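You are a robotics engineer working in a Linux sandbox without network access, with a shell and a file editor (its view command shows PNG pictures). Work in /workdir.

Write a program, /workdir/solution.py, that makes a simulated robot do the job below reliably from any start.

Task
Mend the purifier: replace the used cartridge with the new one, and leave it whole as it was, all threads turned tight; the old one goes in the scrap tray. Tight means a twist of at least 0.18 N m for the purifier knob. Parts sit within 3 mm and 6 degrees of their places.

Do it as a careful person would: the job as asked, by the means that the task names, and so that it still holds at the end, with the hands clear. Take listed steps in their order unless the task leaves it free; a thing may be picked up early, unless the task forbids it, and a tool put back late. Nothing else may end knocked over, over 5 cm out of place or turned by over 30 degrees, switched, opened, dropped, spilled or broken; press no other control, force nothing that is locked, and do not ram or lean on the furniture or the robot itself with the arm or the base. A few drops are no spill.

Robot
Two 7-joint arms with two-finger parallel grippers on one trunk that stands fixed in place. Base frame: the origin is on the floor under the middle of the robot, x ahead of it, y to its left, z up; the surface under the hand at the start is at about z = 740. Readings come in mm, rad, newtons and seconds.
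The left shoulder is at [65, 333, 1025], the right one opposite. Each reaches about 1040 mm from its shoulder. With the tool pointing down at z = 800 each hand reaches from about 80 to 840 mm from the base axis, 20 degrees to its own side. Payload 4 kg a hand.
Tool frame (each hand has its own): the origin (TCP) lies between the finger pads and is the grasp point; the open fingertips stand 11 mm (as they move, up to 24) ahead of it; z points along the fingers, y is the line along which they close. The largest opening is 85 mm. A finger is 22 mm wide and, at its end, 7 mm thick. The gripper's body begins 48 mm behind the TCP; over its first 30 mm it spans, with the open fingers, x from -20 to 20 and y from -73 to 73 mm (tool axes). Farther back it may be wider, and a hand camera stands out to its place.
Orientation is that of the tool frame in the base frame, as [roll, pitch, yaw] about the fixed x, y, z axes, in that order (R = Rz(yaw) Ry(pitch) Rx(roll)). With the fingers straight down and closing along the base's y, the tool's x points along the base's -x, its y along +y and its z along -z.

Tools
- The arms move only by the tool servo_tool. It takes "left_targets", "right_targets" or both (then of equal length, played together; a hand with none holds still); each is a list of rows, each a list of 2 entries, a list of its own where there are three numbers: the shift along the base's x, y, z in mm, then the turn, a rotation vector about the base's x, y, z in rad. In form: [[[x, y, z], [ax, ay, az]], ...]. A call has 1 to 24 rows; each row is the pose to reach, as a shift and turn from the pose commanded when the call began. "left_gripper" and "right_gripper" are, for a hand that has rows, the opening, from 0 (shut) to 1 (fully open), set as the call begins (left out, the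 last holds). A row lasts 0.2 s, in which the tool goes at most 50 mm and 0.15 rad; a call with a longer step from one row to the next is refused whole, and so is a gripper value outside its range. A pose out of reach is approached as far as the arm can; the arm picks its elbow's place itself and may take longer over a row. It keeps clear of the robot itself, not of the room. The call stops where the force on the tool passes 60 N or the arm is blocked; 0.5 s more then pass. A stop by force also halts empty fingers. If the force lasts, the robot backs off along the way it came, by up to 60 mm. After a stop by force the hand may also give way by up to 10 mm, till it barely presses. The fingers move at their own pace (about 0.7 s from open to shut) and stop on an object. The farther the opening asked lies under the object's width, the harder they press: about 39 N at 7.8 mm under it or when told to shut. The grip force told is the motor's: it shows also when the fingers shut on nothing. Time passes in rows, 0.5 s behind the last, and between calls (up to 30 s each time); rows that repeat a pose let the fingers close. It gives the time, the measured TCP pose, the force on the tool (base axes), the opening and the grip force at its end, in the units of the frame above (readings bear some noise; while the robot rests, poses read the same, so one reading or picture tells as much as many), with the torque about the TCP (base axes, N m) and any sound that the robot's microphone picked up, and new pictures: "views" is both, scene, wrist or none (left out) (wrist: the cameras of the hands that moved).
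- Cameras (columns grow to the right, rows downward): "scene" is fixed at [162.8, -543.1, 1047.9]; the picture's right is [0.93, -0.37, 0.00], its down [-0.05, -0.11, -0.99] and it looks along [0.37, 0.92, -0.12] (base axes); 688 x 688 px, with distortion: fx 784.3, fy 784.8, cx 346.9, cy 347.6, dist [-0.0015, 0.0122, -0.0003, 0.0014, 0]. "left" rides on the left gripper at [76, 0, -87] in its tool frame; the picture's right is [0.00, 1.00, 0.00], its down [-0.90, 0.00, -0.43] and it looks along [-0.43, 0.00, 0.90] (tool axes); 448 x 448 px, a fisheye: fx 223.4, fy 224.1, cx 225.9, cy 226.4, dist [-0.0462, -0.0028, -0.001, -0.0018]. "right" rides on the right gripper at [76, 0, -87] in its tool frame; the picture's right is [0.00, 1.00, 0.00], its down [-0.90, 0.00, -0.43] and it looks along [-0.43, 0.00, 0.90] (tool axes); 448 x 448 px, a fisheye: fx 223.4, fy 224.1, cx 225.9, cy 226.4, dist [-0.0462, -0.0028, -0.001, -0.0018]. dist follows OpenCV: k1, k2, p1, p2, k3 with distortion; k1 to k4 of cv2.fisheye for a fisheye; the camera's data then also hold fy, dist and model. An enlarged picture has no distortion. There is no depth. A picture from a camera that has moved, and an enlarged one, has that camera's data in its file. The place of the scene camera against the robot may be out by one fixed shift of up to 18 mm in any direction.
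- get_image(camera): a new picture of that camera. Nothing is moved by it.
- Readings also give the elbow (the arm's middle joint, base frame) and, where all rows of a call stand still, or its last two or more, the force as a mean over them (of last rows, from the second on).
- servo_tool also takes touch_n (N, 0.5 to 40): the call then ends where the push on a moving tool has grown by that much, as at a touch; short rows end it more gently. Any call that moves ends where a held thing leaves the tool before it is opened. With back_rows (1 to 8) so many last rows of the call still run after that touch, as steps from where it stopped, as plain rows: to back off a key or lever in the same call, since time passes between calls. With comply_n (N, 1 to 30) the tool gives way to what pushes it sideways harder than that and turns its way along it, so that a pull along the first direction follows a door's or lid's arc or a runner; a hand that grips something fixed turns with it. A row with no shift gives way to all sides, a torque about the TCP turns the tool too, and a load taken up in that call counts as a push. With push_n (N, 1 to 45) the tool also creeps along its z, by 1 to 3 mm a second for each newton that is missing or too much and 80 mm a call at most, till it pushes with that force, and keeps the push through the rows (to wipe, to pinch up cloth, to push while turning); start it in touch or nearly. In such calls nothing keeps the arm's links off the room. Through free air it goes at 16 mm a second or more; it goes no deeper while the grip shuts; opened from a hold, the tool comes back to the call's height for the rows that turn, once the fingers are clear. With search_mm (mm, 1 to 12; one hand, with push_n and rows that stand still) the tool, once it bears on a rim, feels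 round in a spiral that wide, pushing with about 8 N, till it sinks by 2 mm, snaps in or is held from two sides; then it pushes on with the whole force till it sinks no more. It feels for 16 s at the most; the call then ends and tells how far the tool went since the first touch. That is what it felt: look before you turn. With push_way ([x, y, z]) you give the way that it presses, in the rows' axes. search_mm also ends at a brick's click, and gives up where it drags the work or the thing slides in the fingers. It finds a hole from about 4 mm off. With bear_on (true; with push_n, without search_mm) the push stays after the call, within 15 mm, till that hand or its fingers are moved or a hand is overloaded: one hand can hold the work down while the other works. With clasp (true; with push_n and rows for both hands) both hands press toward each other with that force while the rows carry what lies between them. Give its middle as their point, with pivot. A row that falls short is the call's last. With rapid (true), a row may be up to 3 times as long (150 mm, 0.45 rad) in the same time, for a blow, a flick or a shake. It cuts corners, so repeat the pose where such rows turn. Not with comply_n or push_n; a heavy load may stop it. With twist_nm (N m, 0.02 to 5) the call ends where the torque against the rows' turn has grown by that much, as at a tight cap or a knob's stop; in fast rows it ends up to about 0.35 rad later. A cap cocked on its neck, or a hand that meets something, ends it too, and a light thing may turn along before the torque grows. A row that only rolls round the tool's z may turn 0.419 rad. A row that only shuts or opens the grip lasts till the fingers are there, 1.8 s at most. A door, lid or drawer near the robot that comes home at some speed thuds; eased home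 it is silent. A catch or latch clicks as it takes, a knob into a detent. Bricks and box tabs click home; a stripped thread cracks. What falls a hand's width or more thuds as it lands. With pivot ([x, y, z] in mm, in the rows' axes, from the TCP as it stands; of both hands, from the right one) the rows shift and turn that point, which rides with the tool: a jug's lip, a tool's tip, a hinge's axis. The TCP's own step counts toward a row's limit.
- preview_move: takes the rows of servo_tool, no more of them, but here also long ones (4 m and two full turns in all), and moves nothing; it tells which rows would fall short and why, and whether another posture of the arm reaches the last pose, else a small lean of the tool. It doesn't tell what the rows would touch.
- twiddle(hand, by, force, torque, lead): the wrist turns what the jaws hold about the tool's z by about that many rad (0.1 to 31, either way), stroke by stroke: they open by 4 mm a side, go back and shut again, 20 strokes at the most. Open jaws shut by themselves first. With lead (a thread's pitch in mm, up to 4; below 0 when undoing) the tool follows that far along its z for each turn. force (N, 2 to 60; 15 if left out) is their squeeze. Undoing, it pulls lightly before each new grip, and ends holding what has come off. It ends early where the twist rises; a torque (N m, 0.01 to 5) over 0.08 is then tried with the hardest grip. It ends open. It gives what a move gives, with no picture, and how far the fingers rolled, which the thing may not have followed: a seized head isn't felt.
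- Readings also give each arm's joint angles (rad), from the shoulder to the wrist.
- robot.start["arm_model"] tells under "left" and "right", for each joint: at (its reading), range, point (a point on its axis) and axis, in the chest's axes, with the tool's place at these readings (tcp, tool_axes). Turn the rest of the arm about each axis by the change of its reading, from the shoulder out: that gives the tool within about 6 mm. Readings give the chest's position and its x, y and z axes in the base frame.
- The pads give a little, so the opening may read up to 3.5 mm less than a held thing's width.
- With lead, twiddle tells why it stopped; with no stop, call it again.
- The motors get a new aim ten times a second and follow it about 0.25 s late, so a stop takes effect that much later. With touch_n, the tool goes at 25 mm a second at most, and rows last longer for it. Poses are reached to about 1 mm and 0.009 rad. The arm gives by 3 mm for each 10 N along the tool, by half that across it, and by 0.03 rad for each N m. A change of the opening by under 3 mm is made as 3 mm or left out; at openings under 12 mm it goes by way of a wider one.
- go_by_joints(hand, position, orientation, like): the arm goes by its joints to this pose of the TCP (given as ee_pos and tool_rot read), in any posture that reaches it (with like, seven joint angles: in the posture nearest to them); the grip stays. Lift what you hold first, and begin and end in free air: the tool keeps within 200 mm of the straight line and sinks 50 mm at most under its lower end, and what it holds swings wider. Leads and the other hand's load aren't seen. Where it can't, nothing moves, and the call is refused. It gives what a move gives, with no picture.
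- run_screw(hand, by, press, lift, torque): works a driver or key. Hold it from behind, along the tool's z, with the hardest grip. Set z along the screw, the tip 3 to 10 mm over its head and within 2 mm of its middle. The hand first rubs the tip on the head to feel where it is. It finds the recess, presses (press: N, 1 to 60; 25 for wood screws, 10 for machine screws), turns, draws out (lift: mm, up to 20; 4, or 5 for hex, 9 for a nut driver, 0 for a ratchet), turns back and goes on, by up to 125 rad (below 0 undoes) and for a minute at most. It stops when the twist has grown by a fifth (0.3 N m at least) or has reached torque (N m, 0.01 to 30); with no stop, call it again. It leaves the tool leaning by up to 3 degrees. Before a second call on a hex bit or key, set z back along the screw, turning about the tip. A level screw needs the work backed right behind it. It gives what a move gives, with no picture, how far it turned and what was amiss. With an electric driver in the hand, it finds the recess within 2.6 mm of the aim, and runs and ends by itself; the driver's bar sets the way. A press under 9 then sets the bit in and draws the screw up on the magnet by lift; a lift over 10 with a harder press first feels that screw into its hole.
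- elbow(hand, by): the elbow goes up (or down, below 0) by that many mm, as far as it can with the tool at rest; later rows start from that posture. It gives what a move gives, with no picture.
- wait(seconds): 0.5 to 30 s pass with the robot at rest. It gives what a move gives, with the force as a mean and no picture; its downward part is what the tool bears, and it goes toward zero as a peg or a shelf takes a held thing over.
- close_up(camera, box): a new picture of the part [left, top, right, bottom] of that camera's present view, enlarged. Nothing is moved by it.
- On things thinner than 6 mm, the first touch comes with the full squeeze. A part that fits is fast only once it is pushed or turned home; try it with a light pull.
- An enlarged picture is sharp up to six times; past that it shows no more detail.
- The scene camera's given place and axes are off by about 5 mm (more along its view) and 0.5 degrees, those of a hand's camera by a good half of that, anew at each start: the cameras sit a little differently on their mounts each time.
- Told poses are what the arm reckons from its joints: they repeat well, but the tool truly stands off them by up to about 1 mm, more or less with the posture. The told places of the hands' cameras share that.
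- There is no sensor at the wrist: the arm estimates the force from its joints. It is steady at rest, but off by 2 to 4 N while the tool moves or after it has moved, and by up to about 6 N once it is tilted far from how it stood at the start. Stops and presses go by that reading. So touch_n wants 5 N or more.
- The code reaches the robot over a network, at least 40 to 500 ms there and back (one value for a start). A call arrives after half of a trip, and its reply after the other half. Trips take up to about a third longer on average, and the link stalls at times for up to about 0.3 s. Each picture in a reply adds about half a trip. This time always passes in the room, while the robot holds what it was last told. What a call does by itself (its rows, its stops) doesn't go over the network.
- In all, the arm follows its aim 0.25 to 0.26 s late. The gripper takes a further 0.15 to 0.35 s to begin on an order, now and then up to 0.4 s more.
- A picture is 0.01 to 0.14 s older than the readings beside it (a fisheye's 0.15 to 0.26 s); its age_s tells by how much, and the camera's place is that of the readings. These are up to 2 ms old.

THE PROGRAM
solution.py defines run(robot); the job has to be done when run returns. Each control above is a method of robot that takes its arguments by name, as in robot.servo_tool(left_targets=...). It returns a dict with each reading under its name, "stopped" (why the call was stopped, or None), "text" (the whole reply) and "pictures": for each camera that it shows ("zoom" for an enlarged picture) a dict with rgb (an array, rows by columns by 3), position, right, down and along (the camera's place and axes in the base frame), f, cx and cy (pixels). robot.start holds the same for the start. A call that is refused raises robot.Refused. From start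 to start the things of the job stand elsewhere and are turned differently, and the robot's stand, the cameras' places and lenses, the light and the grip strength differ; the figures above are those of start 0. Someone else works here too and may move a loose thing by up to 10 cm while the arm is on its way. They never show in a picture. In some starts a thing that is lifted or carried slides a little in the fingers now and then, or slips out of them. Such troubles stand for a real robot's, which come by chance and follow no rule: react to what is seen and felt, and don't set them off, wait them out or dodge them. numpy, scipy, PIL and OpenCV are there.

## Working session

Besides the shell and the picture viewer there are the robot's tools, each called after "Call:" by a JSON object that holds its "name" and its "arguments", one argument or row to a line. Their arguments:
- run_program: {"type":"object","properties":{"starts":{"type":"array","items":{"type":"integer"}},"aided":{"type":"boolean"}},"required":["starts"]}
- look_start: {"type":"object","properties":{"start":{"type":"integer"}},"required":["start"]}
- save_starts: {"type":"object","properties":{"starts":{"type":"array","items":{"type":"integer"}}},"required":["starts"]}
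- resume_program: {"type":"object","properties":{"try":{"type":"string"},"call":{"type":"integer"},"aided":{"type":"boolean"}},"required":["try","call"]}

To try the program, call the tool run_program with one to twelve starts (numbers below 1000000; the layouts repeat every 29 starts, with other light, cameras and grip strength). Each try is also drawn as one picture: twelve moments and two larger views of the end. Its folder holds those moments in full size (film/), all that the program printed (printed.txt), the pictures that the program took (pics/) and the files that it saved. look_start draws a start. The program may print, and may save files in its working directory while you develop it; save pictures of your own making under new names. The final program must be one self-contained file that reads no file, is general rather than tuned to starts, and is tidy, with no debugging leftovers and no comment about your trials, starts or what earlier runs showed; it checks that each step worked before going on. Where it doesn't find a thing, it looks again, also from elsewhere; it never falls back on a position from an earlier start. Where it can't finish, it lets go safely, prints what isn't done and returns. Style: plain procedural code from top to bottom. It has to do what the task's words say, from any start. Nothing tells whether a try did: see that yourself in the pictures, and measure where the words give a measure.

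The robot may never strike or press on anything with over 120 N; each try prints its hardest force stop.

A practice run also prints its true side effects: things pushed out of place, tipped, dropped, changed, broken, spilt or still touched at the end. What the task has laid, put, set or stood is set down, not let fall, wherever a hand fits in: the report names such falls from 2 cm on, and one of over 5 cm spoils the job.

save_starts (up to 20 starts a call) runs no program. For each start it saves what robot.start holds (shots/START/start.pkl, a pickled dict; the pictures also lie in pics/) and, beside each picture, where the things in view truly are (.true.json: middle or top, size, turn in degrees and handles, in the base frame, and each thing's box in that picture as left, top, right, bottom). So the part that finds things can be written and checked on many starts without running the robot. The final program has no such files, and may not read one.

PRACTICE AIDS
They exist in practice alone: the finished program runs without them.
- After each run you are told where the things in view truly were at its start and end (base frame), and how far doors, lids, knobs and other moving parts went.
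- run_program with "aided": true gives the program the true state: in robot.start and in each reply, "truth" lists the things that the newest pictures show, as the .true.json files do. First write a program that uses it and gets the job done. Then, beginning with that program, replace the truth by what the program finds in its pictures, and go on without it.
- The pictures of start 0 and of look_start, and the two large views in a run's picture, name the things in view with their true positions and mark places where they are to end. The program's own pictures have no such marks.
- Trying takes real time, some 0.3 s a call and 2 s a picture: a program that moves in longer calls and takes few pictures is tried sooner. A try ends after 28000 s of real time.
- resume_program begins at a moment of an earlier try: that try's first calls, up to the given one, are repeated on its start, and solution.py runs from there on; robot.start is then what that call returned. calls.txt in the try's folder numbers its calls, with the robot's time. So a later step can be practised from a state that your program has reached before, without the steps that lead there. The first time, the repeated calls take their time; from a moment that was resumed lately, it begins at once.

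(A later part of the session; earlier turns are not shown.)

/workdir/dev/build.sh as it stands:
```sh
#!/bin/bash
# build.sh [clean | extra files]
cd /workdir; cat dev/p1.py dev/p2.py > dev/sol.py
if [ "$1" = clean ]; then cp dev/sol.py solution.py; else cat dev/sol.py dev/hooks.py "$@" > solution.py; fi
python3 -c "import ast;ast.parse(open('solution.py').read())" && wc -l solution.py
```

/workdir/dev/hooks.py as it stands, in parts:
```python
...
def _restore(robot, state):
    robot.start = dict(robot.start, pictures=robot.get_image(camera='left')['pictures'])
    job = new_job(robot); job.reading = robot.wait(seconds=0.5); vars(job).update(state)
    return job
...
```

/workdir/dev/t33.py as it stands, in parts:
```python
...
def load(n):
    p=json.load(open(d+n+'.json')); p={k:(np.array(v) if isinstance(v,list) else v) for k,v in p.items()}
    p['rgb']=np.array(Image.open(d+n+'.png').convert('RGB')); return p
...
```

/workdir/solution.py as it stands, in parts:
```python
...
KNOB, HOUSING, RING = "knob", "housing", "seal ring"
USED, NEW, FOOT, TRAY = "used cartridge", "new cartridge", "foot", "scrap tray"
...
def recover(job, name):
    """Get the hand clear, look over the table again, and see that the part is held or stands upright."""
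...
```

Call:
{"name": "run_program", "arguments": {
  "starts": [215,216,217,218,219,220,228,229,230,231,239,240]
}}

```text
start 215: the program ran to its end; ended at 1172 s after 433 calls; force stops 0; side effects: none; picture: runs/049_start215/film.png
truly, at the start (base frame, mm): purifier foot middle [578.0, 81.0, 808.0], turned -108.0 degrees; new cartridge middle [715.0, 278.0, 780.0], turned -98.0 degrees; purifier housing middle [566.0, 94.0, 813.0], turned -108.0 degrees; purifier knob middle [566.0, 94.0, 876.0], turned -108.0 degrees; scrap tray top [575.0, 281.0, 744.0], turned 141.0 degrees; water basin middle [597.0, -115.0, 760.0], turned -90.0 degrees; water pump middle [547.0, -245.0, 766.0], turned -90.0 degrees; scrap tray middle [575.0, 281.0, 755.0], turned 141.0 degrees; battery cover middle [642.0, -245.0, 755.0], turned -90.0 degrees
truly, at the end (base frame, mm): purifier foot middle [578.0, 82.0, 808.0], turned -108.0 degrees; purifier housing middle [566.0, 94.0, 813.0], turned 179.0 degrees; purifier knob middle [566.0, 94.0, 876.0], turned -60.0 degrees; used cartridge middle [576.0, 281.0, 784.0], turned -88.0 degrees; scrap tray top [575.0, 281.0, 744.0], turned 141.0 degrees; scrap tray middle [575.0, 281.0, 755.0], turned 141.0 degrees; water pump middle [547.0, -245.0, 766.0], turned -90.0 degrees; battery cover middle [642.0, -245.0, 755.0], turned -90.0 degrees
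Setback: the housing doesn't show between the fingers
Setback: the housing slipped out of the fingers
Done: the new cartridge is in, the knob is tight and the used cartridge is in the tray.

start 216: the program ran to its end; ended at 865 s after 259 calls; force stops 0; side effects: none; picture: runs/049_start216/film.png
truly, at the start (base frame, mm): purifier foot middle [503.0, 92.0, 808.0], turned -139.0 degrees; new cartridge middle [687.0, 273.0, 780.0], turned -105.0 degrees; purifier housing middle [499.0, 109.0, 813.0], turned -139.0 degrees; purifier knob middle [499.0, 109.0, 876.0], turned -139.0 degrees; scrap tray top [522.0, 348.0, 744.0], turned 129.0 degrees; scrap tray middle [522.0, 348.0, 755.0], turned 129.0 degrees; water basin middle [497.0, -115.0, 760.0], turned -90.0 degrees; water pump middle [447.0, -245.0, 766.0], turned -90.0 degrees
truly, at the end (base frame, mm): purifier foot middle [503.0, 92.0, 808.0], turned -139.0 degrees; purifier housing middle [500.0, 110.0, 813.0], turned -140.0 degrees; purifier knob middle [499.0, 109.0, 876.0], turned -98.0 degrees; used cartridge middle [523.0, 350.0, 784.0], turned -99.0 degrees; scrap tray top [522.0, 348.0, 744.0], turned 129.0 degrees; scrap tray middle [522.0, 348.0, 755.0], turned 129.0 degrees; water pump middle [447.0, -245.0, 766.0], turned -90.0 degrees; battery cover middle [542.0, -245.0, 755.0], turned -90.0 degrees; leaflet middle [841.0, 232.0, 873.0], turned -93.0 degrees; battery middle [607.0, -280.0, 765.0], turned -90.0 degrees; water basin middle [497.0, -115.0, 760.0], turned -90.0 degrees; battery middle [607.0, -210.0, 765.0], turned -90.0 degrees
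Done: the new cartridge is in, the knob is tight and the used cartridge is in the tray.

start 217: the program ran to its end; ended at 812 s after 253 calls; force stops 0; side effects: none; picture: runs/049_start217/film.png
truly, at the start (base frame, mm): purifier foot middle [559.0, 178.0, 808.0], turned -121.0 degrees; new cartridge middle [736.0, 382.0, 780.0], turned -104.0 degrees; purifier housing middle [550.0, 193.0, 813.0], turned -121.0 degrees; purifier knob middle [550.0, 193.0, 876.0], turned -121.0 degrees; scrap tray top [622.0, 431.0, 744.0], turned 173.0 degrees; water pump middle [547.0, -145.0, 766.0], turned -90.0 degrees; water basin middle [597.0, -15.0, 760.0], turned -90.0 degrees; scrap tray middle [622.0, 431.0, 755.0], turned 173.0 degrees
truly, at the end (base frame, mm): purifier foot middle [559.0, 178.0, 808.0], turned -121.0 degrees; purifier housing middle [550.0, 194.0, 813.0], turned -120.0 degrees; purifier knob middle [550.0, 193.0, 876.0], turned -81.0 degrees; used cartridge middle [622.0, 433.0, 784.0], turned -96.0 degrees; scrap tray top [622.0, 431.0, 744.0], turned 173.0 degrees; scrap tray middle [622.0, 431.0, 755.0], turned 173.0 degrees; leaflet middle [945.0, 315.0, 873.0], turned -91.0 degrees; water pump middle [547.0, -145.0, 766.0], turned -90.0 degrees
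Done: the new cartridge is in, the knob is tight and the used cartridge is in the tray.

start 218: the program ran to its end; ended at 760 s after 262 calls; force stops 0; side effects: none; picture: runs/049_start218/film.png
truly, at the start (base frame, mm): purifier foot middle [432.0, 84.0, 808.0], turned -127.0 degrees; new cartridge middle [613.0, 226.0, 780.0], turned -88.0 degrees; purifier housing middle [425.0, 99.0, 813.0], turned -127.0 degrees; purifier knob middle [425.0, 99.0, 876.0], turned -127.0 degrees; scrap tray top [455.0, 340.0, 744.0], turned -77.0 degrees; scrap tray middle [455.0, 340.0, 755.0], turned -77.0 degrees; water basin middle [497.0, -115.0, 760.0], turned -90.0 degrees; water pump middle [447.0, -245.0, 766.0], turned -90.0 degrees
truly, at the end (base frame, mm): purifier foot middle [432.0, 84.0, 808.0], turned -128.0 degrees; purifier housing middle [425.0, 100.0, 813.0], turned -129.0 degrees; purifier knob middle [424.0, 100.0, 876.0], turned 106.0 degrees; used cartridge middle [457.0, 342.0, 784.0], turned -93.0 degrees; scrap tray top [455.0, 340.0, 744.0], turned -77.0 degrees; scrap tray middle [455.0, 340.0, 755.0], turned -77.0 degrees; water pump middle [447.0, -245.0, 766.0], turned -90.0 degrees; battery cover middle [542.0, -245.0, 755.0], turned -90.0 degrees; battery middle [607.0, -280.0, 765.0], turned -90.0 degrees; water basin middle [497.0, -115.0, 760.0], turned -90.0 degrees; battery middle [607.0, -210.0, 765.0], turned -90.0 degrees; leaflet middle [800.0, 243.0, 873.0], turned -94.0 degrees
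Done: the new cartridge is in, the knob is tight and the used cartridge is in the tray.

start 219: the program ran to its end; ended at 1564 s after 630 calls; force stops 0; side effects: none; picture: runs/049_start219/film.png
truly, at the start (base frame, mm): purifier foot middle [577.0, 61.0, 808.0], turned -101.0 degrees; new cartridge middle [718.0, 325.0, 780.0], turned -87.0 degrees; purifier housing middle [564.0, 72.0, 813.0], turned -101.0 degrees; purifier knob middle [564.0, 72.0, 876.0], turned -101.0 degrees; scrap tray top [518.0, 348.0, 744.0], turned -68.0 degrees; scrap tray middle [518.0, 348.0, 755.0], turned -68.0 degrees; water basin middle [547.0, -115.0, 760.0], turned -90.0 degrees; water pump middle [497.0, -245.0, 766.0], turned -90.0 degrees; battery cover middle [592.0, -245.0, 755.0], turned -90.0 degrees; battery middle [657.0, -210.0, 765.0], turned -90.0 degrees
truly, at the end (base frame, mm): purifier foot middle [577.0, 61.0, 808.0], turned -101.0 degrees; purifier housing middle [563.0, 72.0, 813.0], turned 175.0 degrees; purifier knob middle [564.0, 72.0, 876.0], turned -10.0 degrees; used cartridge middle [518.0, 350.0, 784.0], turned -118.0 degrees; scrap tray top [518.0, 348.0, 744.0], turned -68.0 degrees; scrap tray middle [518.0, 348.0, 755.0], turned -68.0 degrees; water pump middle [497.0, -245.0, 766.0], turned -90.0 degrees; leaflet middle [858.0, 211.0, 873.0], turned -89.0 degrees; battery cover middle [592.0, -245.0, 755.0], turned -90.0 degrees; water basin middle [547.0, -115.0, 760.0], turned -90.0 degrees
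Setback: the housing slipped out of the fingers
Setback: the housing slipped out of the fingers
Setback: the hand met something on its way (stopped in row 9 (left hand): the arm was blocked (upper arm on something outside); the commanded pose is now the measured one)
Setback: the hand met something on its way (stopped in row 6 (left hand): the arm was blocked; the commanded pose is now the measured one)
Setback: the hand met something on its way (stopped in row 9 (left hand): the arm was blocked (upper arm on something outside); the commanded pose is now the measured one)
Setback: the hand met something on its way (stopped in row 9 (left hand): the arm was blocked (upper arm on something outside); the commanded pose is now the measured one)
Done: the new cartridge is in, the knob is tight and the used cartridge is in the tray.

start 220: the program ran to its end; ended at 891 s after 287 calls; force stops 0; side effects: none; picture: runs/049_start220/film.png
truly, at the start (base frame, mm): purifier foot middle [508.0, 91.0, 808.0], turned -136.0 degrees; new cartridge middle [750.0, 226.0, 780.0], turned -110.0 degrees; purifier housing middle [503.0, 108.0, 813.0], turned -136.0 degrees; purifier knob middle [503.0, 108.0, 876.0], turned -136.0 degrees; scrap tray top [702.0, 383.0, 744.0], turned 86.0 degrees; water basin middle [547.0, -115.0, 760.0], turned -90.0 degrees; water pump middle [497.0, -245.0, 766.0], turned -90.0 degrees; battery cover middle [592.0, -245.0, 755.0], turned -90.0 degrees; battery middle [657.0, -210.0, 765.0], turned -90.0 degrees; scrap tray middle [702.0, 383.0, 755.0], turned 86.0 degrees; noodle strainer middle [719.0, -115.0, 761.0], turned -90.0 degrees; battery middle [657.0, -280.0, 765.0], turned -90.0 degrees; dipping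 cup middle [732.0, -218.0, 762.0], turned -90.0 degrees
truly, at the end (base frame, mm): purifier foot middle [508.0, 91.0, 808.0], turned -136.0 degrees; purifier housing middle [503.0, 108.0, 813.0], turned -118.0 degrees; purifier knob middle [503.0, 108.0, 876.0], turned -97.0 degrees; used cartridge middle [704.0, 383.0, 784.0], turned -70.0 degrees; scrap tray top [702.0, 383.0, 744.0], turned 86.0 degrees; scrap tray middle [702.0, 383.0, 755.0], turned 86.0 degrees; leaflet middle [924.0, 216.0, 873.0], turned -90.0 degrees; water pump middle [497.0, -245.0, 766.0], turned -90.0 degrees; battery cover middle [592.0, -245.0, 755.0], turned -90.0 degrees; water basin middle [547.0, -115.0, 760.0], turned -90.0 degrees
Setback: the housing slipped out of the fingers
Done: the new cartridge is in, the knob is tight and the used cartridge is in the tray.

start 228: the program ran to its end; ended at 829 s after 252 calls; force stops 0; side effects: none; picture: runs/049_start228/film.png
truly, at the start (base frame, mm): purifier foot middle [458.0, 80.0, 808.0], turned -95.0 degrees; new cartridge middle [573.0, 236.0, 780.0], turned -90.0 degrees; purifier housing middle [443.0, 89.0, 813.0], turned -95.0 degrees; purifier knob middle [443.0, 89.0, 876.0], turned -95.0 degrees; scrap tray top [348.0, 386.0, 744.0], turned -59.0 degrees; water basin middle [447.0, -65.0, 760.0], turned -90.0 degrees; battery middle [557.0, -160.0, 765.0], turned -90.0 degrees; battery cover middle [492.0, -195.0, 755.0], turned -90.0 degrees; water pump middle [397.0, -195.0, 766.0], turned -90.0 degrees; battery middle [557.0, -230.0, 765.0], turned -90.0 degrees; noodle strainer middle [619.0, -65.0, 761.0], turned -90.0 degrees; scrap tray middle [348.0, 386.0, 755.0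], turned -59.0 degrees; dipping cup middle [632.0, -168.0, 762.0], turned -90.0 degrees; pump spout middle [628.0, -236.0, 753.0], turned 80.0 degrees
truly, at the end (base frame, mm): purifier foot middle [458.0, 80.0, 808.0], turned -95.0 degrees; purifier housing middle [443.0, 90.0, 813.0], turned -95.0 degrees; purifier knob middle [443.0, 89.0, 876.0], turned 152.0 degrees; used cartridge middle [348.0, 387.0, 784.0], turned -87.0 degrees; scrap tray top [349.0, 386.0, 744.0], turned -59.0 degrees; scrap tray middle [349.0, 386.0, 755.0], turned -59.0 degrees; water pump middle [397.0, -195.0, 766.0], turned -90.0 degrees; battery cover middle [492.0, -195.0, 755.0], turned -90.0 degrees; battery middle [557.0, -230.0, 765.0], turned -90.0 degrees; battery middle [557.0, -160.0, 765.0], turned -90.0 degrees; water basin middle [447.0, -65.0, 760.0], turned -90.0 degrees; pump spout middle [628.0, -236.0, 753.0], turned 80.0 degrees
Done: the new cartridge is in, the knob is tight and the used cartridge is in the tray.

start 229: the program ran to its end; ended at 742 s after 253 calls; force stops 0; side effects: none; picture: runs/049_start229/film.png
truly, at the start (base frame, mm): purifier foot middle [587.0, 75.0, 808.0], turned -90.0 degrees; new cartridge middle [626.0, 279.0, 780.0], turned -94.0 degrees; purifier housing middle [571.0, 83.0, 813.0], turned -90.0 degrees; purifier knob middle [571.0, 83.0, 876.0], turned -90.0 degrees; scrap tray top [411.0, 332.0, 744.0], turned -97.0 degrees; water basin middle [497.0, -115.0, 760.0], turned -90.0 degrees; scrap tray middle [411.0, 332.0, 755.0], turned -97.0 degrees; water pump middle [447.0, -245.0, 766.0], turned -90.0 degrees; battery cover middle [542.0, -245.0, 755.0], turned -90.0 degrees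; battery middle [607.0, -210.0, 765.0], turned -90.0 degrees; noodle strainer middle [669.0, -115.0, 761.0], turned -90.0 degrees; battery middle [607.0, -280.0, 765.0], turned -90.0 degrees; dipping cup middle [682.0, -218.0, 762.0], turned -90.0 degrees; pump spout middle [678.0, -287.0, 753.0], turned 80.0 degrees
truly, at the end (base frame, mm): purifier foot middle [587.0, 75.0, 808.0], turned -90.0 degrees; purifier housing middle [572.0, 84.0, 813.0], turned -89.0 degrees; purifier knob middle [571.0, 83.0, 876.0], turned 142.0 degrees; used cartridge middle [411.0, 334.0, 784.0], turned -69.0 degrees; scrap tray top [411.0, 332.0, 744.0], turned -97.0 degrees; scrap tray middle [411.0, 332.0, 755.0], turned -97.0 degrees; water pump middle [447.0, -245.0, 766.0], turned -90.0 degrees; battery cover middle [542.0, -245.0, 755.0], turned -90.0 degrees; battery middle [607.0, -280.0, 765.0], turned -90.0 degrees; water basin middle [497.0, -115.0, 760.0], turned -90.0 degrees; battery middle [607.0, -210.0, 765.0], turned -90.0 degrees
Done: the new cartridge is in, the knob is tight and the used cartridge is in the tray.

start 230: the program ran to its end; ended at 907 s after 380 calls; force stops 0; side effects: none; picture: runs/049_start230/film.png
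truly, at the start (base frame, mm): purifier foot middle [652.0, 185.0, 808.0], turned -124.0 degrees; new cartridge middle [805.0, 353.0, 780.0], turned -108.0 degrees; purifier housing middle [644.0, 201.0, 813.0], turned -124.0 degrees; purifier knob middle [644.0, 201.0, 876.0], turned -124.0 degrees; scrap tray top [686.0, 413.0, 744.0], turned -77.0 degrees; water pump middle [547.0, -145.0, 766.0], turned -90.0 degrees; water basin middle [597.0, -15.0, 760.0], turned -90.0 degrees
truly, at the end (base frame, mm): purifier foot middle [653.0, 185.0, 808.0], turned -124.0 degrees; purifier housing middle [644.0, 200.0, 813.0], turned -113.0 degrees; purifier knob middle [644.0, 201.0, 876.0], turned -91.0 degrees; used cartridge middle [687.0, 414.0, 784.0], turned -104.0 degrees; scrap tray top [686.0, 413.0, 744.0], turned -77.0 degrees; scrap tray middle [686.0, 413.0, 755.0], turned -77.0 degrees; leaflet middle [957.0, 316.0, 873.0], turned -89.0 degrees; water pump middle [547.0, -145.0, 766.0], turned -90.0 degrees; water basin middle [597.0, -15.0, 760.0], turned -90.0 degrees
Setback: the housing doesn't show where it was
Setback: the used cartridge doesn't show where it was
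Setback: the used cartridge doesn't show anywhere within reach
Setback: the used cartridge doesn't show anywhere within reach
Setback: the used cartridge doesn't show anywhere within reach
Setback: the housing doesn't show where it was
Setback: the used cartridge doesn't show where it was
Done: the new cartridge is in, the knob is tight and the used cartridge is in the tray.

start 231: the program ran to its end; ended at 742 s after 251 calls; force stops 0; side effects: none; picture: runs/049_start231/film.png
truly, at the start (base frame, mm): purifier foot middle [583.0, 151.0, 808.0], turned -82.0 degrees; new cartridge middle [554.0, 375.0, 780.0], turned -87.0 degrees; purifier housing middle [567.0, 157.0, 813.0], turned -82.0 degrees; purifier knob middle [567.0, 157.0, 876.0], turned -82.0 degrees; scrap tray top [453.0, 414.0, 744.0], turned 19.0 degrees; water basin middle [447.0, -15.0, 760.0], turned -90.0 degrees; water pump middle [397.0, -145.0, 766.0], turned -90.0 degrees; scrap tray middle [453.0, 414.0, 755.0], turned 19.0 degrees; battery cover middle [492.0, -145.0, 755.0], turned -90.0 degrees; battery middle [557.0, -110.0, 765.0], turned -90.0 degrees; battery middle [557.0, -180.0, 765.0], turned -90.0 degrees; noodle strainer middle [619.0, -15.0, 761.0], turned -90.0 degrees; dipping cup middle [632.0, -118.0, 762.0], turned -90.0 degrees
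truly, at the end (base frame, mm): purifier foot middle [583.0, 151.0, 808.0], turned -82.0 degrees; purifier housing middle [567.0, 157.0, 813.0], turned -82.0 degrees; purifier knob middle [567.0, 157.0, 876.0], turned 157.0 degrees; used cartridge middle [455.0, 415.0, 784.0], turned -58.0 degrees; scrap tray top [453.0, 414.0, 744.0], turned 19.0 degrees; scrap tray middle [453.0, 414.0, 755.0], turned 19.0 degrees; water pump middle [397.0, -145.0, 766.0], turned -90.0 degrees; battery cover middle [492.0, -145.0, 755.0], turned -90.0 degrees; battery middle [557.0, -180.0, 765.0], turned -90.0 degrees; battery middle [557.0, -110.0, 765.0], turned -90.0 degrees; medium post middle [457.0, -588.0, 791.0], turned -90.0 degrees; leaflet middle [815.0, 314.0, 873.0], turned -88.0 degrees
Done: the new cartridge is in, the knob is tight and the used cartridge is in the tray.

start 239: the program ran to its end; ended at 735 s after 251 calls; force stops 0; side effects: none; picture: runs/049_start239/film.png
truly, at the start (base frame, mm): purifier foot middle [572.0, 161.0, 808.0], turned -45.0 degrees; new cartridge middle [718.0, 382.0, 780.0], turned -95.0 degrees; purifier housing middle [555.0, 156.0, 813.0], turned -45.0 degrees; purifier knob middle [555.0, 156.0, 876.0], turned -45.0 degrees; scrap tray top [694.0, 488.0, 744.0], turned 148.0 degrees; water basin middle [547.0, -15.0, 760.0], turned -90.0 degrees; water pump middle [497.0, -145.0, 766.0], turned -90.0 degrees; battery cover middle [592.0, -145.0, 755.0], turned -90.0 degrees; battery middle [657.0, -110.0, 765.0], turned -90.0 degrees
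truly, at the end (base frame, mm): purifier foot middle [572.0, 161.0, 808.0], turned -45.0 degrees; purifier housing middle [556.0, 155.0, 813.0], turned -45.0 degrees; purifier knob middle [555.0, 156.0, 876.0], turned -116.0 degrees; used cartridge middle [694.0, 489.0, 784.0], turned -68.0 degrees; scrap tray top [694.0, 488.0, 744.0], turned 148.0 degrees; scrap tray middle [694.0, 488.0, 755.0], turned 148.0 degrees; leaflet middle [906.0, 288.0, 873.0], turned -90.0 degrees; water pump middle [497.0, -145.0, 766.0], turned -90.0 degrees; battery cover middle [592.0, -145.0, 755.0], turned -90.0 degrees
Done: the new cartridge is in, the knob is tight and the used cartridge is in the tray.

start 240: the program ran to its end; ended at 750 s after 255 calls; force stops 0; side effects: none; picture: runs/049_start240/film.png
truly, at the start (base frame, mm): purifier foot middle [626.0, 101.0, 808.0], turned -123.0 degrees; new cartridge middle [699.0, 241.0, 780.0], turned -119.0 degrees; purifier housing middle [618.0, 116.0, 813.0], turned -123.0 degrees; purifier knob middle [618.0, 116.0, 876.0], turned -123.0 degrees; scrap tray top [573.0, 346.0, 744.0], turned 143.0 degrees; scrap tray middle [573.0, 346.0, 755.0], turned 143.0 degrees; water basin middle [597.0, -115.0, 760.0], turned -90.0 degrees; water pump middle [547.0, -245.0, 766.0], turned -90.0 degrees; battery cover middle [642.0, -245.0, 755.0], turned -90.0 degrees
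truly, at the end (base frame, mm): purifier foot middle [626.0, 101.0, 808.0], turned -123.0 degrees; purifier housing middle [618.0, 116.0, 813.0], turned -123.0 degrees; purifier knob middle [618.0, 117.0, 876.0], turned -85.0 degrees; used cartridge middle [573.0, 349.0, 784.0], turned -101.0 degrees; scrap tray top [573.0, 346.0, 744.0], turned 143.0 degrees; scrap tray middle [573.0, 346.0, 755.0], turned 143.0 degrees; water pump middle [547.0, -245.0, 766.0], turned -90.0 degrees; battery cover middle [642.0, -245.0, 755.0], turned -90.0 degrees
Done: the new cartridge is in, the knob is tight and the used cartridge is in the tray.
```

View /workdir/runs/049_start219/film.png

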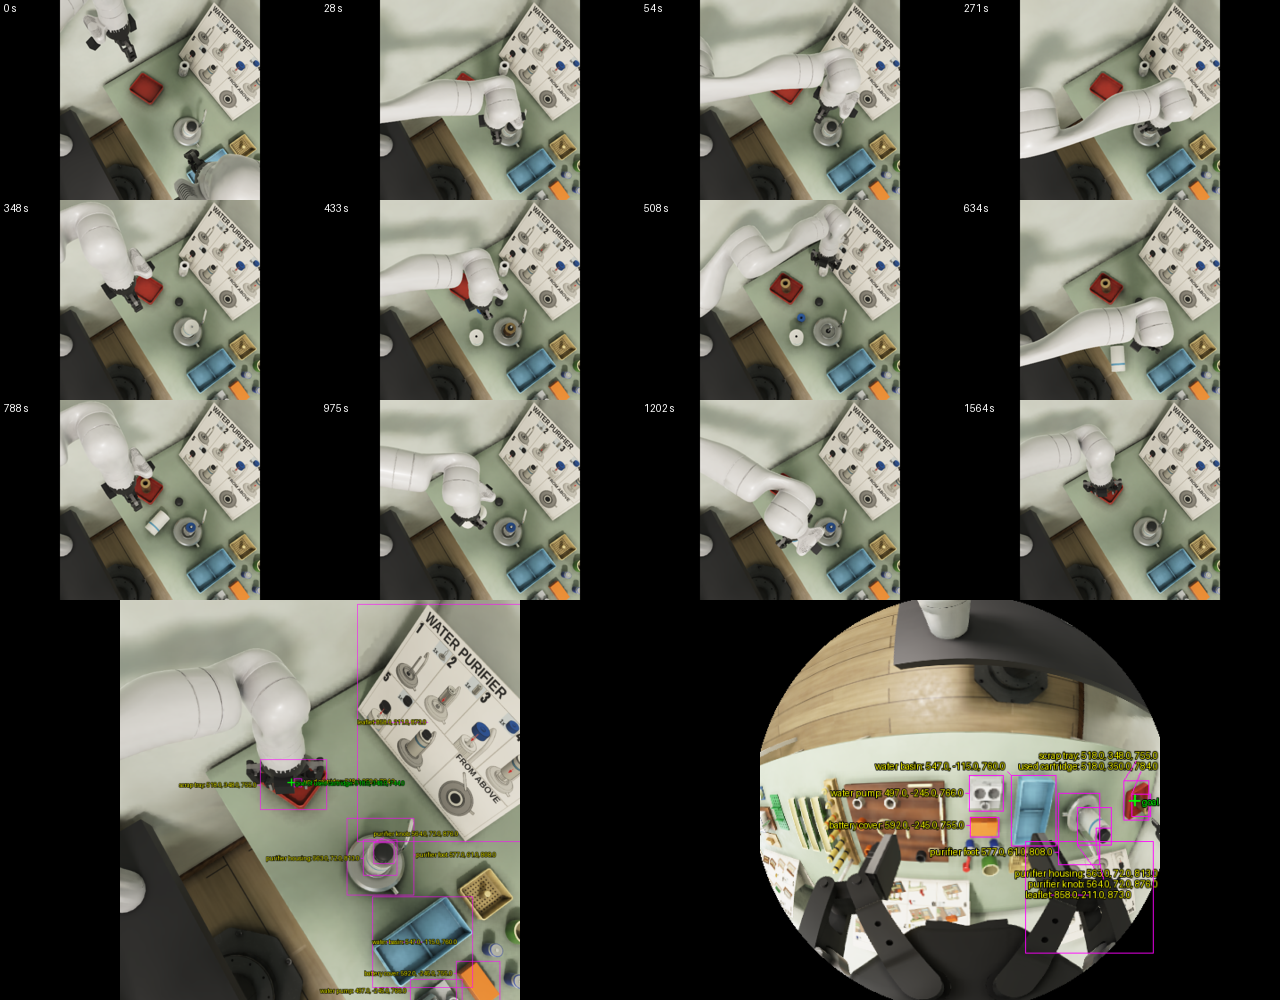

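```bash
cd /workdir; ls runs/049_start219 | head; grep -n -i "block\|stopp" runs/049_start219/calls.txt | cut -c1-260 | head -30; head -5 runs/049_start219/calls.txt | cut -c1-300; cat dev/hooks.py; cat dev/mk.py
```

```text
calls.txt
film
film.png
pics
printed.txt
solution.py
1 2.3 s servo_tool
2 10.8 s go_by_joints
3 12.2 s servo_tool
4 13.4 s servo_tool
5 13.8 s get_image


# ================= development hooks (not part of the final program)
import pickle as _pk, time as _tm, traceback as _tb
np.set_printoptions(precision=2, suppress=True, linewidth=220)
_LOG, _REC, _ST = [], [], dict(n=0, truth={}, clock=0)
_TN = {KNOB: 'purifier knob', HOUSING: 'purifier housing', RING: 'seal ring', USED: 'used cartridge', NEW: 'new cartridge', FOOT: 'purifier foot', TRAY: 'scrap tray'}
def _log(*a):
    _LOG.append(f"{_ST['n']:3d} {_ST['clock']:6.1f} " + ' '.join(str(x) for x in a))
class _Robot:
    def __init__(s, r): s.r = r; s.start = r.start; s.Refused = r.Refused
    def __getattr__(s, k):
        def f(**kw):
            r = getattr(s.r, k)(**kw); _ST['n'] += 1
            T = {t['name']: t for t in r.get('truth', []) if 'centre' in t}
            if r.get('pictures'): _ST['truth'] = T
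            if 'left_ee_pos' in r:
                _ST['clock'] = r['clock']; _ST['tcp'] = (r['left_ee_pos'], r['left_tool_rot'], r['left_gripper_width'])
                ex = [l[:150].split('; the commanded')[0].replace('the force on the tool changed by as much as was asked', 'TOUCH') for l in r['text'].split('\n') if l and not l.startswith(('clock', 'left_', 'right_', 'chest', 'left joints allow', 'right joints allow'))]
                o = {a: b for a, b in kw.items() if 'targets' not in a and a != 'hand'}
                _log('   ', k[:5], len(kw.get('left_targets', [])), o or '', r['left_ee_pos'], r['left_tool_rot'], 'F', r['left_force'], 'Tz', r['left_torque'][2], 'w', r['left_gripper_width'], r['left_gripper_force'], 'j7', r['left_joint angles'][6], 'el', r['left_elbow'], ex or '')
            return r
        return f
def _true(name):
    t = _ST['truth'].get(_TN[name])
    return None if t is None else (np.array(list(t['centre'][:2]) + [t['foot_top_z'][1]], float), t['tilt'], t['yaw'])
def _wrap(fn, show):
    g = globals()[fn]
    def w(*a, **k):
        try: r = g(*a, **k)
        except Exception as e:
            _log(fn, 'raised', type(e).__name__, e); raise
        show(r, *a, **k); return r
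    globals()[fn] = w
def _fit(r, picture, name, top, axes, shifts, tilts=(0.0,), held=False):
    t = _true(name); p = top + axes @ r[0][:3]
    _log('  fit', name, 'held' if held else '', r[0], 'share %.2f' % r[1], 'at', p, 'err', None if t is None else (p - t[0], t[1]))
    _REC.append(dict(n=_ST['n'], pic=picture, tcp=_ST.get('tcp'), name=name, top=top, axes=axes, tilts=tilts, held=held, res=r, true=t))
_wrap('fit_rims', _fit)
_wrap('best_match', lambda r, pics, looks, cells: len(looks[-1][1]) != 8 and _log('  match', len(pics), looks[0][0], looks[-1][0], cells.sum(), '->', r[0], '%.2f' % r[1]))
_FISH = []
_wrap('take_picture', lambda r, job: _FISH.append(dict(n=_ST['n'], shot=r, held=job.held, built=list(job.built), places=dict(job.places), tint=None, truth=dict(_ST['truth']), tcp=_ST['tcp'])))
_wrap('locate', lambda r, job, name, st: _log('LOCATE', name, r, 'true', _true(name)))
_wrap('solve_mount', lambda r, *a: _log('MOUNT', r[0][:3], r[0][3:] * 1000, r[1], 'miss %.2f' % r[2]))
_wrap('choose_stance', lambda r, job, top, name, *a: _log('STANCE', name, top, np.array(r)))
_wrap('see_between_fingers', lambda r, job, name, lean: _log('HOLD', name, r[0], '%.3f' % r[1]))
_wrap('survey', lambda r, job, *a: _log('SURVEY', job.places, 'front', job.front, 'wall', job.wall, 'spout %.0f' % np.degrees(job.spout), 'true', {n: _true(n) for n in job.places}))
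_wrap('bring', lambda r, job, name, goal: _log('BROUGHT', name, goal, {n: _true(n) for n in (name, FOOT)}))
_wrap("go", lambda *a, **k: None)
def _tk(r, job):
    job.robot.get_image(camera='left'); k = _true(KNOB); f = _true(FOOT)
    if k and f: _log('TIGHT rel', (k[2] - f[2] + 180) % 360 - 180, k, f)
_wrap('tighten_knob', _tk)
_wrap('find_lying', lambda r, pics, name, cells: _log('LYING', name, r[0], '%.0f %.2f' % (np.degrees(r[1]), r[2]), _ST['truth'].get(_TN[name])))
_wrap('see_lying', lambda r, job, name, pics: _log('TOP toward %.0f' % np.degrees(r[1])))
_wrap('parking_pose', lambda r, job, name, *a: _log('PARK', name, r))
_wrap('shift_part', lambda r, job, name, a, b, c: _log('SHIFTED', name, a, b))
_wrap('run_knob_down', lambda r, job: _tk(r, job))
_run = run
def run(robot):
    try: _run(_Robot(robot))
    except Exception: print(_tb.format_exc()[-900:]); _log(_tb.format_exc())
    open('log.txt', 'w').write('\n'.join(_LOG) + '\n'); _pk.dump(_REC, open('rec.pkl', 'wb')); _pk.dump(_FISH, open('fish.pkl', 'wb'))
_JOBS = {}
def _snap(r, job, *a, **k):
    _JOBS[_ST['n']] = _pk.dumps({k: v for k, v in vars(job).items() if k not in ('robot', 'reading', 'lens', 'free')})
_wrap('bring', _snap); _wrap('find_things', _snap); _wrap('note_held', _snap)
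_STEPS = [(KNOB, None), (HOUSING, None), (RING, None), (USED, TRAY), (NEW, FOOT), (RING, FOOT), (HOUSING, FOOT), (KNOB, FOOT), (USED, TRAY)]
def _restore(robot, state):
    robot.start = dict(robot.start, pictures=robot.get_image(camera='left')['pictures'])
    job = new_job(robot); job.reading = robot.wait(seconds=0.5); vars(job).update(state)
    return job
_run1 = run
def run(robot):
    _run1(robot); _pk.dump(_JOBS, open('jobs.pkl', 'wb'))
import sys,pickle,base64,zlib
run,key,step,fail=sys.argv[1],int(sys.argv[2]),int(sys.argv[3]),sys.argv[4]=='f'
b=base64.b64encode(zlib.compress(pickle.load(open(f'/workdir/runs/{run}/jobs.pkl','rb'))[key])).decode()
n=int(sys.argv[5]) if len(sys.argv)>5 else 1
open('/workdir/dev/xr.py','w').write(f'''
def _run(robot):
    import base64, zlib
    job = _restore(robot, _pk.loads(zlib.decompress(base64.b64decode("{b}"))))
    job.free = job.ground & ~cells_of_things(job, 0)
    first = [{int(fail)}]
    def step(job, *a):
        if first and first.pop(): raise Setback('test')
        bring(job, *a)
    for a in _STEPS[{step}:{step+n}]: persist(job, step, *a)
''')
```

```bash
cd /workdir; ls runs/049_start219/pics | wc -l; ls runs/049_start219/pics | sed -n 1,6p; python3 - <<'E'
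import glob,json,os,numpy as np
np.set_printoptions(precision=2,suppress=True)
for f in sorted(glob.glob('/workdir/runs/049_start219/pics/*.json'))[60:]:
    d=json.load(open(f))
    if 'zoom' in f: continue
    print(os.path.basename(f), np.round(d['position']), np.round(d['right'],2), end=' | ')
    print()
E
awk '$1>195' runs/049_start219/calls.txt | awk '{printf "%s:%s%s ", $1, substr($4,1,3), ($4=="get_image"?"@"int($2):"")}' | sed 's/[0-9]*:ser /./g'
```

```text
414
000_left.json
000_left.png
000_right.json
000_right.png
000_scene.json
000_scene.png
188_left.json [ 564.   71. 1057.] [ 0.31 -0.95  0.  ] | 
202_left.json [ 563.   74. 1011.] [ 0.32 -0.95  0.  ] | 
205_left.json [ 499.  191. 1012.] [-0.12 -0.99  0.  ] | 
215_left.json [ 565.   72. 1012.] [ 0.31 -0.95  0.  ] | 
228_left.json [ 564.   73. 1012.] [ 0.32 -0.95 -0.  ] | 
231_left.json [ 430.  120. 1012.] [-0.5  -0.86 -0.  ] | 
242_left.json [ 485.  375. 1146.] [ 0.39 -0.92  0.  ] | 
244_left.json [ 646.  374. 1147.] [ 0.39 -0.92 -0.01] | 
246_left.json [ 645.  205. 1147.] [ 0.39 -0.92  0.  ] | 
248_left.json [ 486.  206. 1145.] [ 0.4  -0.92 -0.  ] | 
250_left.json [ 417.   93. 1013.] [-0.99  0.13  0.  ] | 
252_left.json [ 405.   67. 1012.] [-0.99  0.13 -0.  ] | 
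255_left.json [ 402.   61. 1011.] [-0.99  0.12  0.  ] | 
259_left.json [ 565.   77. 1012.] [ 0.32 -0.95  0.  ] | 
261_left.json [ 560.   64. 1012.] [ 0.32 -0.95  0.  ] | 
264_left.json [ 558.   60. 1012.] [ 0.31 -0.95 -0.  ] | 
267_left.json [ 377.   42. 1012.] [-0.75 -0.66  0.  ] | 
290_left.json [ 536.  300. 1147.] [-0. -1.  0.] | 
293_left.json [ 697.  299. 1146.] [-0. -1. -0.] | 
295_left.json [ 696.  130. 1148.] [ 0. -1.  0.] | 
297_left.json [ 538.  130. 1147.] [ 0. -1. -0.] | 
299_left.json [ 473.  180. 1012.] [-0.35 -0.94  0.  ] | 
301_left.json [ 490.  188. 1012.] [-0.35 -0.94  0.  ] | 
304_left.json [ 492.  190. 1012.] [-0.35 -0.94  0.  ] | 
307_left.json [ 566.   75. 1011.] [ 0.32 -0.95 -0.01] | 
309_left.json [ 557.   62. 1013.] [ 0.32 -0.95  0.  ] | 
312_left.json [ 558.   65. 1011.] [ 0.32 -0.95  0.01] | 
315_left.json [ 477.  187. 1012.] [-0.33 -0.94 -0.01] | 
339_left.json [ 491.  250. 1148.] [ 0. -1.  0.] | 
341_left.json [ 652.  250. 1146.] [ 0. -1.  0.] | 
343_left.json [ 652.   80. 1147.] [ 0. -1.  0.] | 
345_left.json [ 491.   81. 1147.] [ 0. -1.  0.] | 
347_left.json [ 486.  188. 1012.] [-0.23 -0.97  0.  ] | 
350_left.json [ 484.  182. 1012.] [-0.23 -0.97  0.  ] | 
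353_left.json [ 483.  180. 1012.] [-0.23 -0.97  0.  ] | 
356_left.json [ 565.   75. 1012.] [ 0.32 -0.95 -0.  ] | 
359_left.json [ 557.   64. 1012.] [ 0.32 -0.95  0.01] | 
362_left.json [ 560.   61. 1011.] [ 0.32 -0.95  0.  ] | 
365_left.json [ 468.  176. 1013.] [-0.36 -0.93 -0.  ] | 
397_left.json [ 485.  375. 1147.] [ 0.39 -0.92 -0.  ] | 
405_left.json [ 536.  300. 1146.] [-0.   -1.   -0.01] | 
407_left.json [ 697.  300. 1146.] [-0. -1.  0.] | 
409_left.json [ 697.  130. 1147.] [ 0. -1.  0.] | 
411_left.json [ 536.  131. 1147.] [ 0. -1.  0.] | 
413_left.json [ 491.  200. 1013.] [-0. -1.  0.] | 
415_left.json [ 485.  184. 1013.] [-0. -1.  0.] | 
419_left.json [ 483.  180. 1011.] [-0. -1.  0.] | 
422_left.json [ 567.   77. 1011.] [ 0.32 -0.95  0.01] | 
425_left.json [ 562.   73. 1012.] [ 0.32 -0.95  0.  ] | 
428_left.json [ 552.   67. 1012.] [ 0.32 -0.95  0.  ] | 
431_left.json [ 466.  175. 1012.] [-0.36 -0.93 -0.  ] | 
462_left.json [ 491.  250. 1147.] [-0. -1.  0.] | 
465_left.json [ 652.  250. 1146.] [ 0. -1.  0.] | 
468_left.json [ 652.   80. 1146.] [ 0. -1.  0.] | 
471_left.json [ 492.   81. 1146.] [ 0. -1.  0.] | 
473_left.json [ 490.  187. 1012.] [-0.22 -0.97 -0.  ] | 
476_left.json [ 485.  180. 1012.] [-0.23 -0.97 -0.  ] | 
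479_left.json [ 484.  178. 1011.] [-0.23 -0.97 -0.  ] | 
482_left.json [ 566.   75. 1012.] [ 0.32 -0.95  0.01] | 
485_left.json [ 559.   68. 1012.] [ 0.32 -0.95  0.01] | 
488_left.json [ 557.   59. 1012.] [ 0.32 -0.95 -0.01] | 
491_left.json [ 470.  174. 1011.] [-0.37 -0.93  0.  ] | 
524_left.json [ 485.  375. 1146.] [ 0.39 -0.92 -0.  ] | 
527_left.json [ 646.  375. 1147.] [ 0.39 -0.92 -0.  ] | 
531_left.json [ 646.  205. 1146.] [ 0.39 -0.92  0.  ] | 
533_left.json [ 486.  206. 1147.] [ 0.39 -0.92  0.01] | 
535_left.json [ 496.  182. 1012.] [-0.24 -0.97 -0.  ] | 
538_left.json [ 486.  178. 1012.] [-0.24 -0.97 -0.  ] | 
541_left.json [ 483.  177. 1012.] [-0.24 -0.97  0.01] | 
544_left.json [ 565.   77. 1011.] [ 0.32 -0.95 -0.  ] | 
546_left.json [ 554.   65. 1013.] [ 0.32 -0.95  0.  ] | 
549_left.json [ 555.   68. 1011.] [ 0.33 -0.94 -0.  ] | 
552_left.json [ 465.  173. 1012.] [-0.38 -0.93 -0.  ] | 
579_left.json [ 536.  301. 1148.] [-0.   -1.    0.01] | 
581_left.json [ 697.  300. 1146.] [ 0. -1.  0.] | 
583_left.json [ 697.  130. 1147.] [ 0. -1. -0.] | 
585_left.json [ 537.  130. 1147.] [-0. -1.  0.] | 
587_left.json [ 433.  124. 1012.] [ 0.63 -0.78 -0.  ] | 
590_left.json [ 422.  117. 1011.] [-0.91 -0.41 -0.  ] | 
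599_left.json [ 566.   76. 1078.] [ 0.32 -0.95 -0.  ] | 
612_left.json [ 564.   73. 1011.] [ 0.32 -0.95  0.  ] | 
615_left.json [ 614.  211. 1012.] [-0.22 -0.98 -0.  ] | 
624_left.json [ 564.   73. 1011.] [ 0.31 -0.95  0.  ] | 
666_left.json [ 564.   74. 1011.] [ 0.31 -0.95  0.01] | 
669_left.json [ 521.  349. 1011.] [ 0.86 -0.51  0.  ] | 
672_left.json [ 520.  348. 1012.] [ 0.86 -0.51 -0.01] | 
.......203:get@585 204:clo .206:get@589 207:clo ..210:clo .....216:get@608 .218:get@611 .220:get@614 .222:get@616 .224:get@623 .226:get@625 227:clo .229:get@627 230:clo .232:get@634 .234:get@636 235:clo .237:get@639 238:clo .240:get@644 241:clo ....................262:get@703 .264:get@706 .266:get@709 .268:get@711 .270:get@715 .272:get@717 273:clo .275:get@719 276:clo .278:get@723 .280:get@725 281:clo .283:get@728 284:clo .286:get@733 287:clo ....................308:get@788 .310:get@791 .312:get@794 .314:get@796 .316:get@800 317:clo .319:get@802 320:clo .322:get@805 323:clo .325:get@809 326:clo .328:get@812 329:clo .331:get@814 332:clo .334:get@819 335:clo .........345:elb .347:elb .349:elb ..........360:elb .362:elb .364:get@898 365:elb ..368:elb .370:elb .372:get@911 .374:get@913 .376:get@916 .378:get@918 .380:get@921 .382:get@923 383:clo .385:get@926 386:clo .388:get@929 389:clo .391:get@932 392:clo .394:get@935 395:clo .397:get@940 398:clo .........408:elb .410:elb .412:elb ..........423:elb .425:elb .427:get@1015 428:elb .430:get@1020 431:elb .433:get@1024 .435:get@1027 .437:get@1030 438:clo .440:get@1033 441:clo .443:get@1035 444:clo .446:get@1039 447:clo .449:get@1042 450:clo .452:get@1045 453:clo .455:get@1050 456:clo .........466:elb .468:elb .470:elb .472:elb ..........483:elb .485:elb .487:get@1131 488:elb .490:get@1136 491:elb .493:get@1141 .495:get@1143 .497:get@1147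 498:clo .500:get@1150 501:clo .503:get@1152 504:clo .506:get@1156 .508:get@1158 509:clo .511:get@1161 512:clo .514:get@1166 515:clo .........525:elb .527:elb .529:elb ........538:elb .540:get@1233 .542:get@1236 .544:get@1239 .546:get@1241 .548:get@1245 549:clo .551:get@1251 552:clo ..555:clo ...559:get@1269 560:clo .562:clo .........572:get@1292 573:clo .575:get@1296 576:clo ...580:clo ...584:get@1316 585:clo .587:clo ......594:twi .596:twi .598:twi .600:clo .......................624:get@1557 625:clo .627:get@1561 628:clo .630:get@1563 
```

```bash
cd /workdir; cat > dev/x49.py <<'E'

def _run(robot):
    job = _restore(robot, dict(places={FOOT: np.array([564., 72, 762]), TRAY: np.array([518., 348, 770]), USED: np.array([518., 350, 824]), KNOB: np.array([614., 211, 764])},
        built=[NEW, RING], fell_from=np.array([485., 180, 800]), surveys=0))
    def step(job, *a):
        recover(job, HOUSING)
    for i in range(1):
        try: step(job)
        except Setback as e: print('Setback', e)
E
dev/build.sh dev/x49.py; sed -i "s/'j7', r\['left_joint angles'\]\[6\]/'j', r['left_joint angles']/" solution.py; grep -c "'j', r" solution.py
```

```text
1306 solution.py
1
```

Call:
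{"name": "resume_program", "arguments": {
  "try": "049_start219",
  "call": 306,
  "aided": true
}}

```text
start 219: the program ran to its end; ended at 893 s after 55 calls; force stops 0; side effects: none; picture: runs/050_start219/film.png
truly, at the start (base frame, mm): purifier foot middle [577.0, 61.0, 808.0], turned -101.0 degrees; new cartridge middle [718.0, 325.0, 780.0], turned -87.0 degrees; purifier housing middle [564.0, 72.0, 813.0], turned -101.0 degrees; purifier knob middle [564.0, 72.0, 876.0], turned -101.0 degrees; scrap tray top [518.0, 348.0, 744.0], turned -68.0 degrees; scrap tray middle [518.0, 348.0, 755.0], turned -68.0 degrees; water basin middle [547.0, -115.0, 760.0], turned -90.0 degrees; water pump middle [497.0, -245.0, 766.0], turned -90.0 degrees; battery cover middle [592.0, -245.0, 755.0], turned -90.0 degrees; battery middle [657.0, -210.0, 765.0], turned -90.0 degrees
truly, at the end (base frame, mm): purifier foot middle [577.0, 61.0, 808.0], turned -101.0 degrees; new cartridge middle [563.0, 72.0, 802.0], turned -103.0 degrees; seal ring middle [564.0, 72.0, 850.0], turned -102.0 degrees; purifier housing middle [471.0, 179.0, 768.0], turned 104.0 degrees; purifier knob middle [611.0, 209.0, 752.0], turned -21.0 degrees; used cartridge middle [518.0, 350.0, 784.0], turned -118.0 degrees; scrap tray top [518.0, 348.0, 744.0], turned -68.0 degrees; scrap tray middle [518.0, 348.0, 755.0], turned -68.0 degrees; water basin middle [547.0, -115.0, 760.0], turned -90.0 degrees; water pump middle [497.0, -245.0, 766.0], turned -90.0 degrees; battery cover middle [592.0, -245.0, 755.0], turned -90.0 degrees; leaflet middle [858.0, 211.0, 873.0], turned -89.0 degrees; noodle strainer middle [719.0, -115.0, 761.0], turned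 -90.0 degrees
Setback the hand met something on its way (stopped in row 9 (left hand): the arm was blocked; the commanded pose is now the measured one)
```

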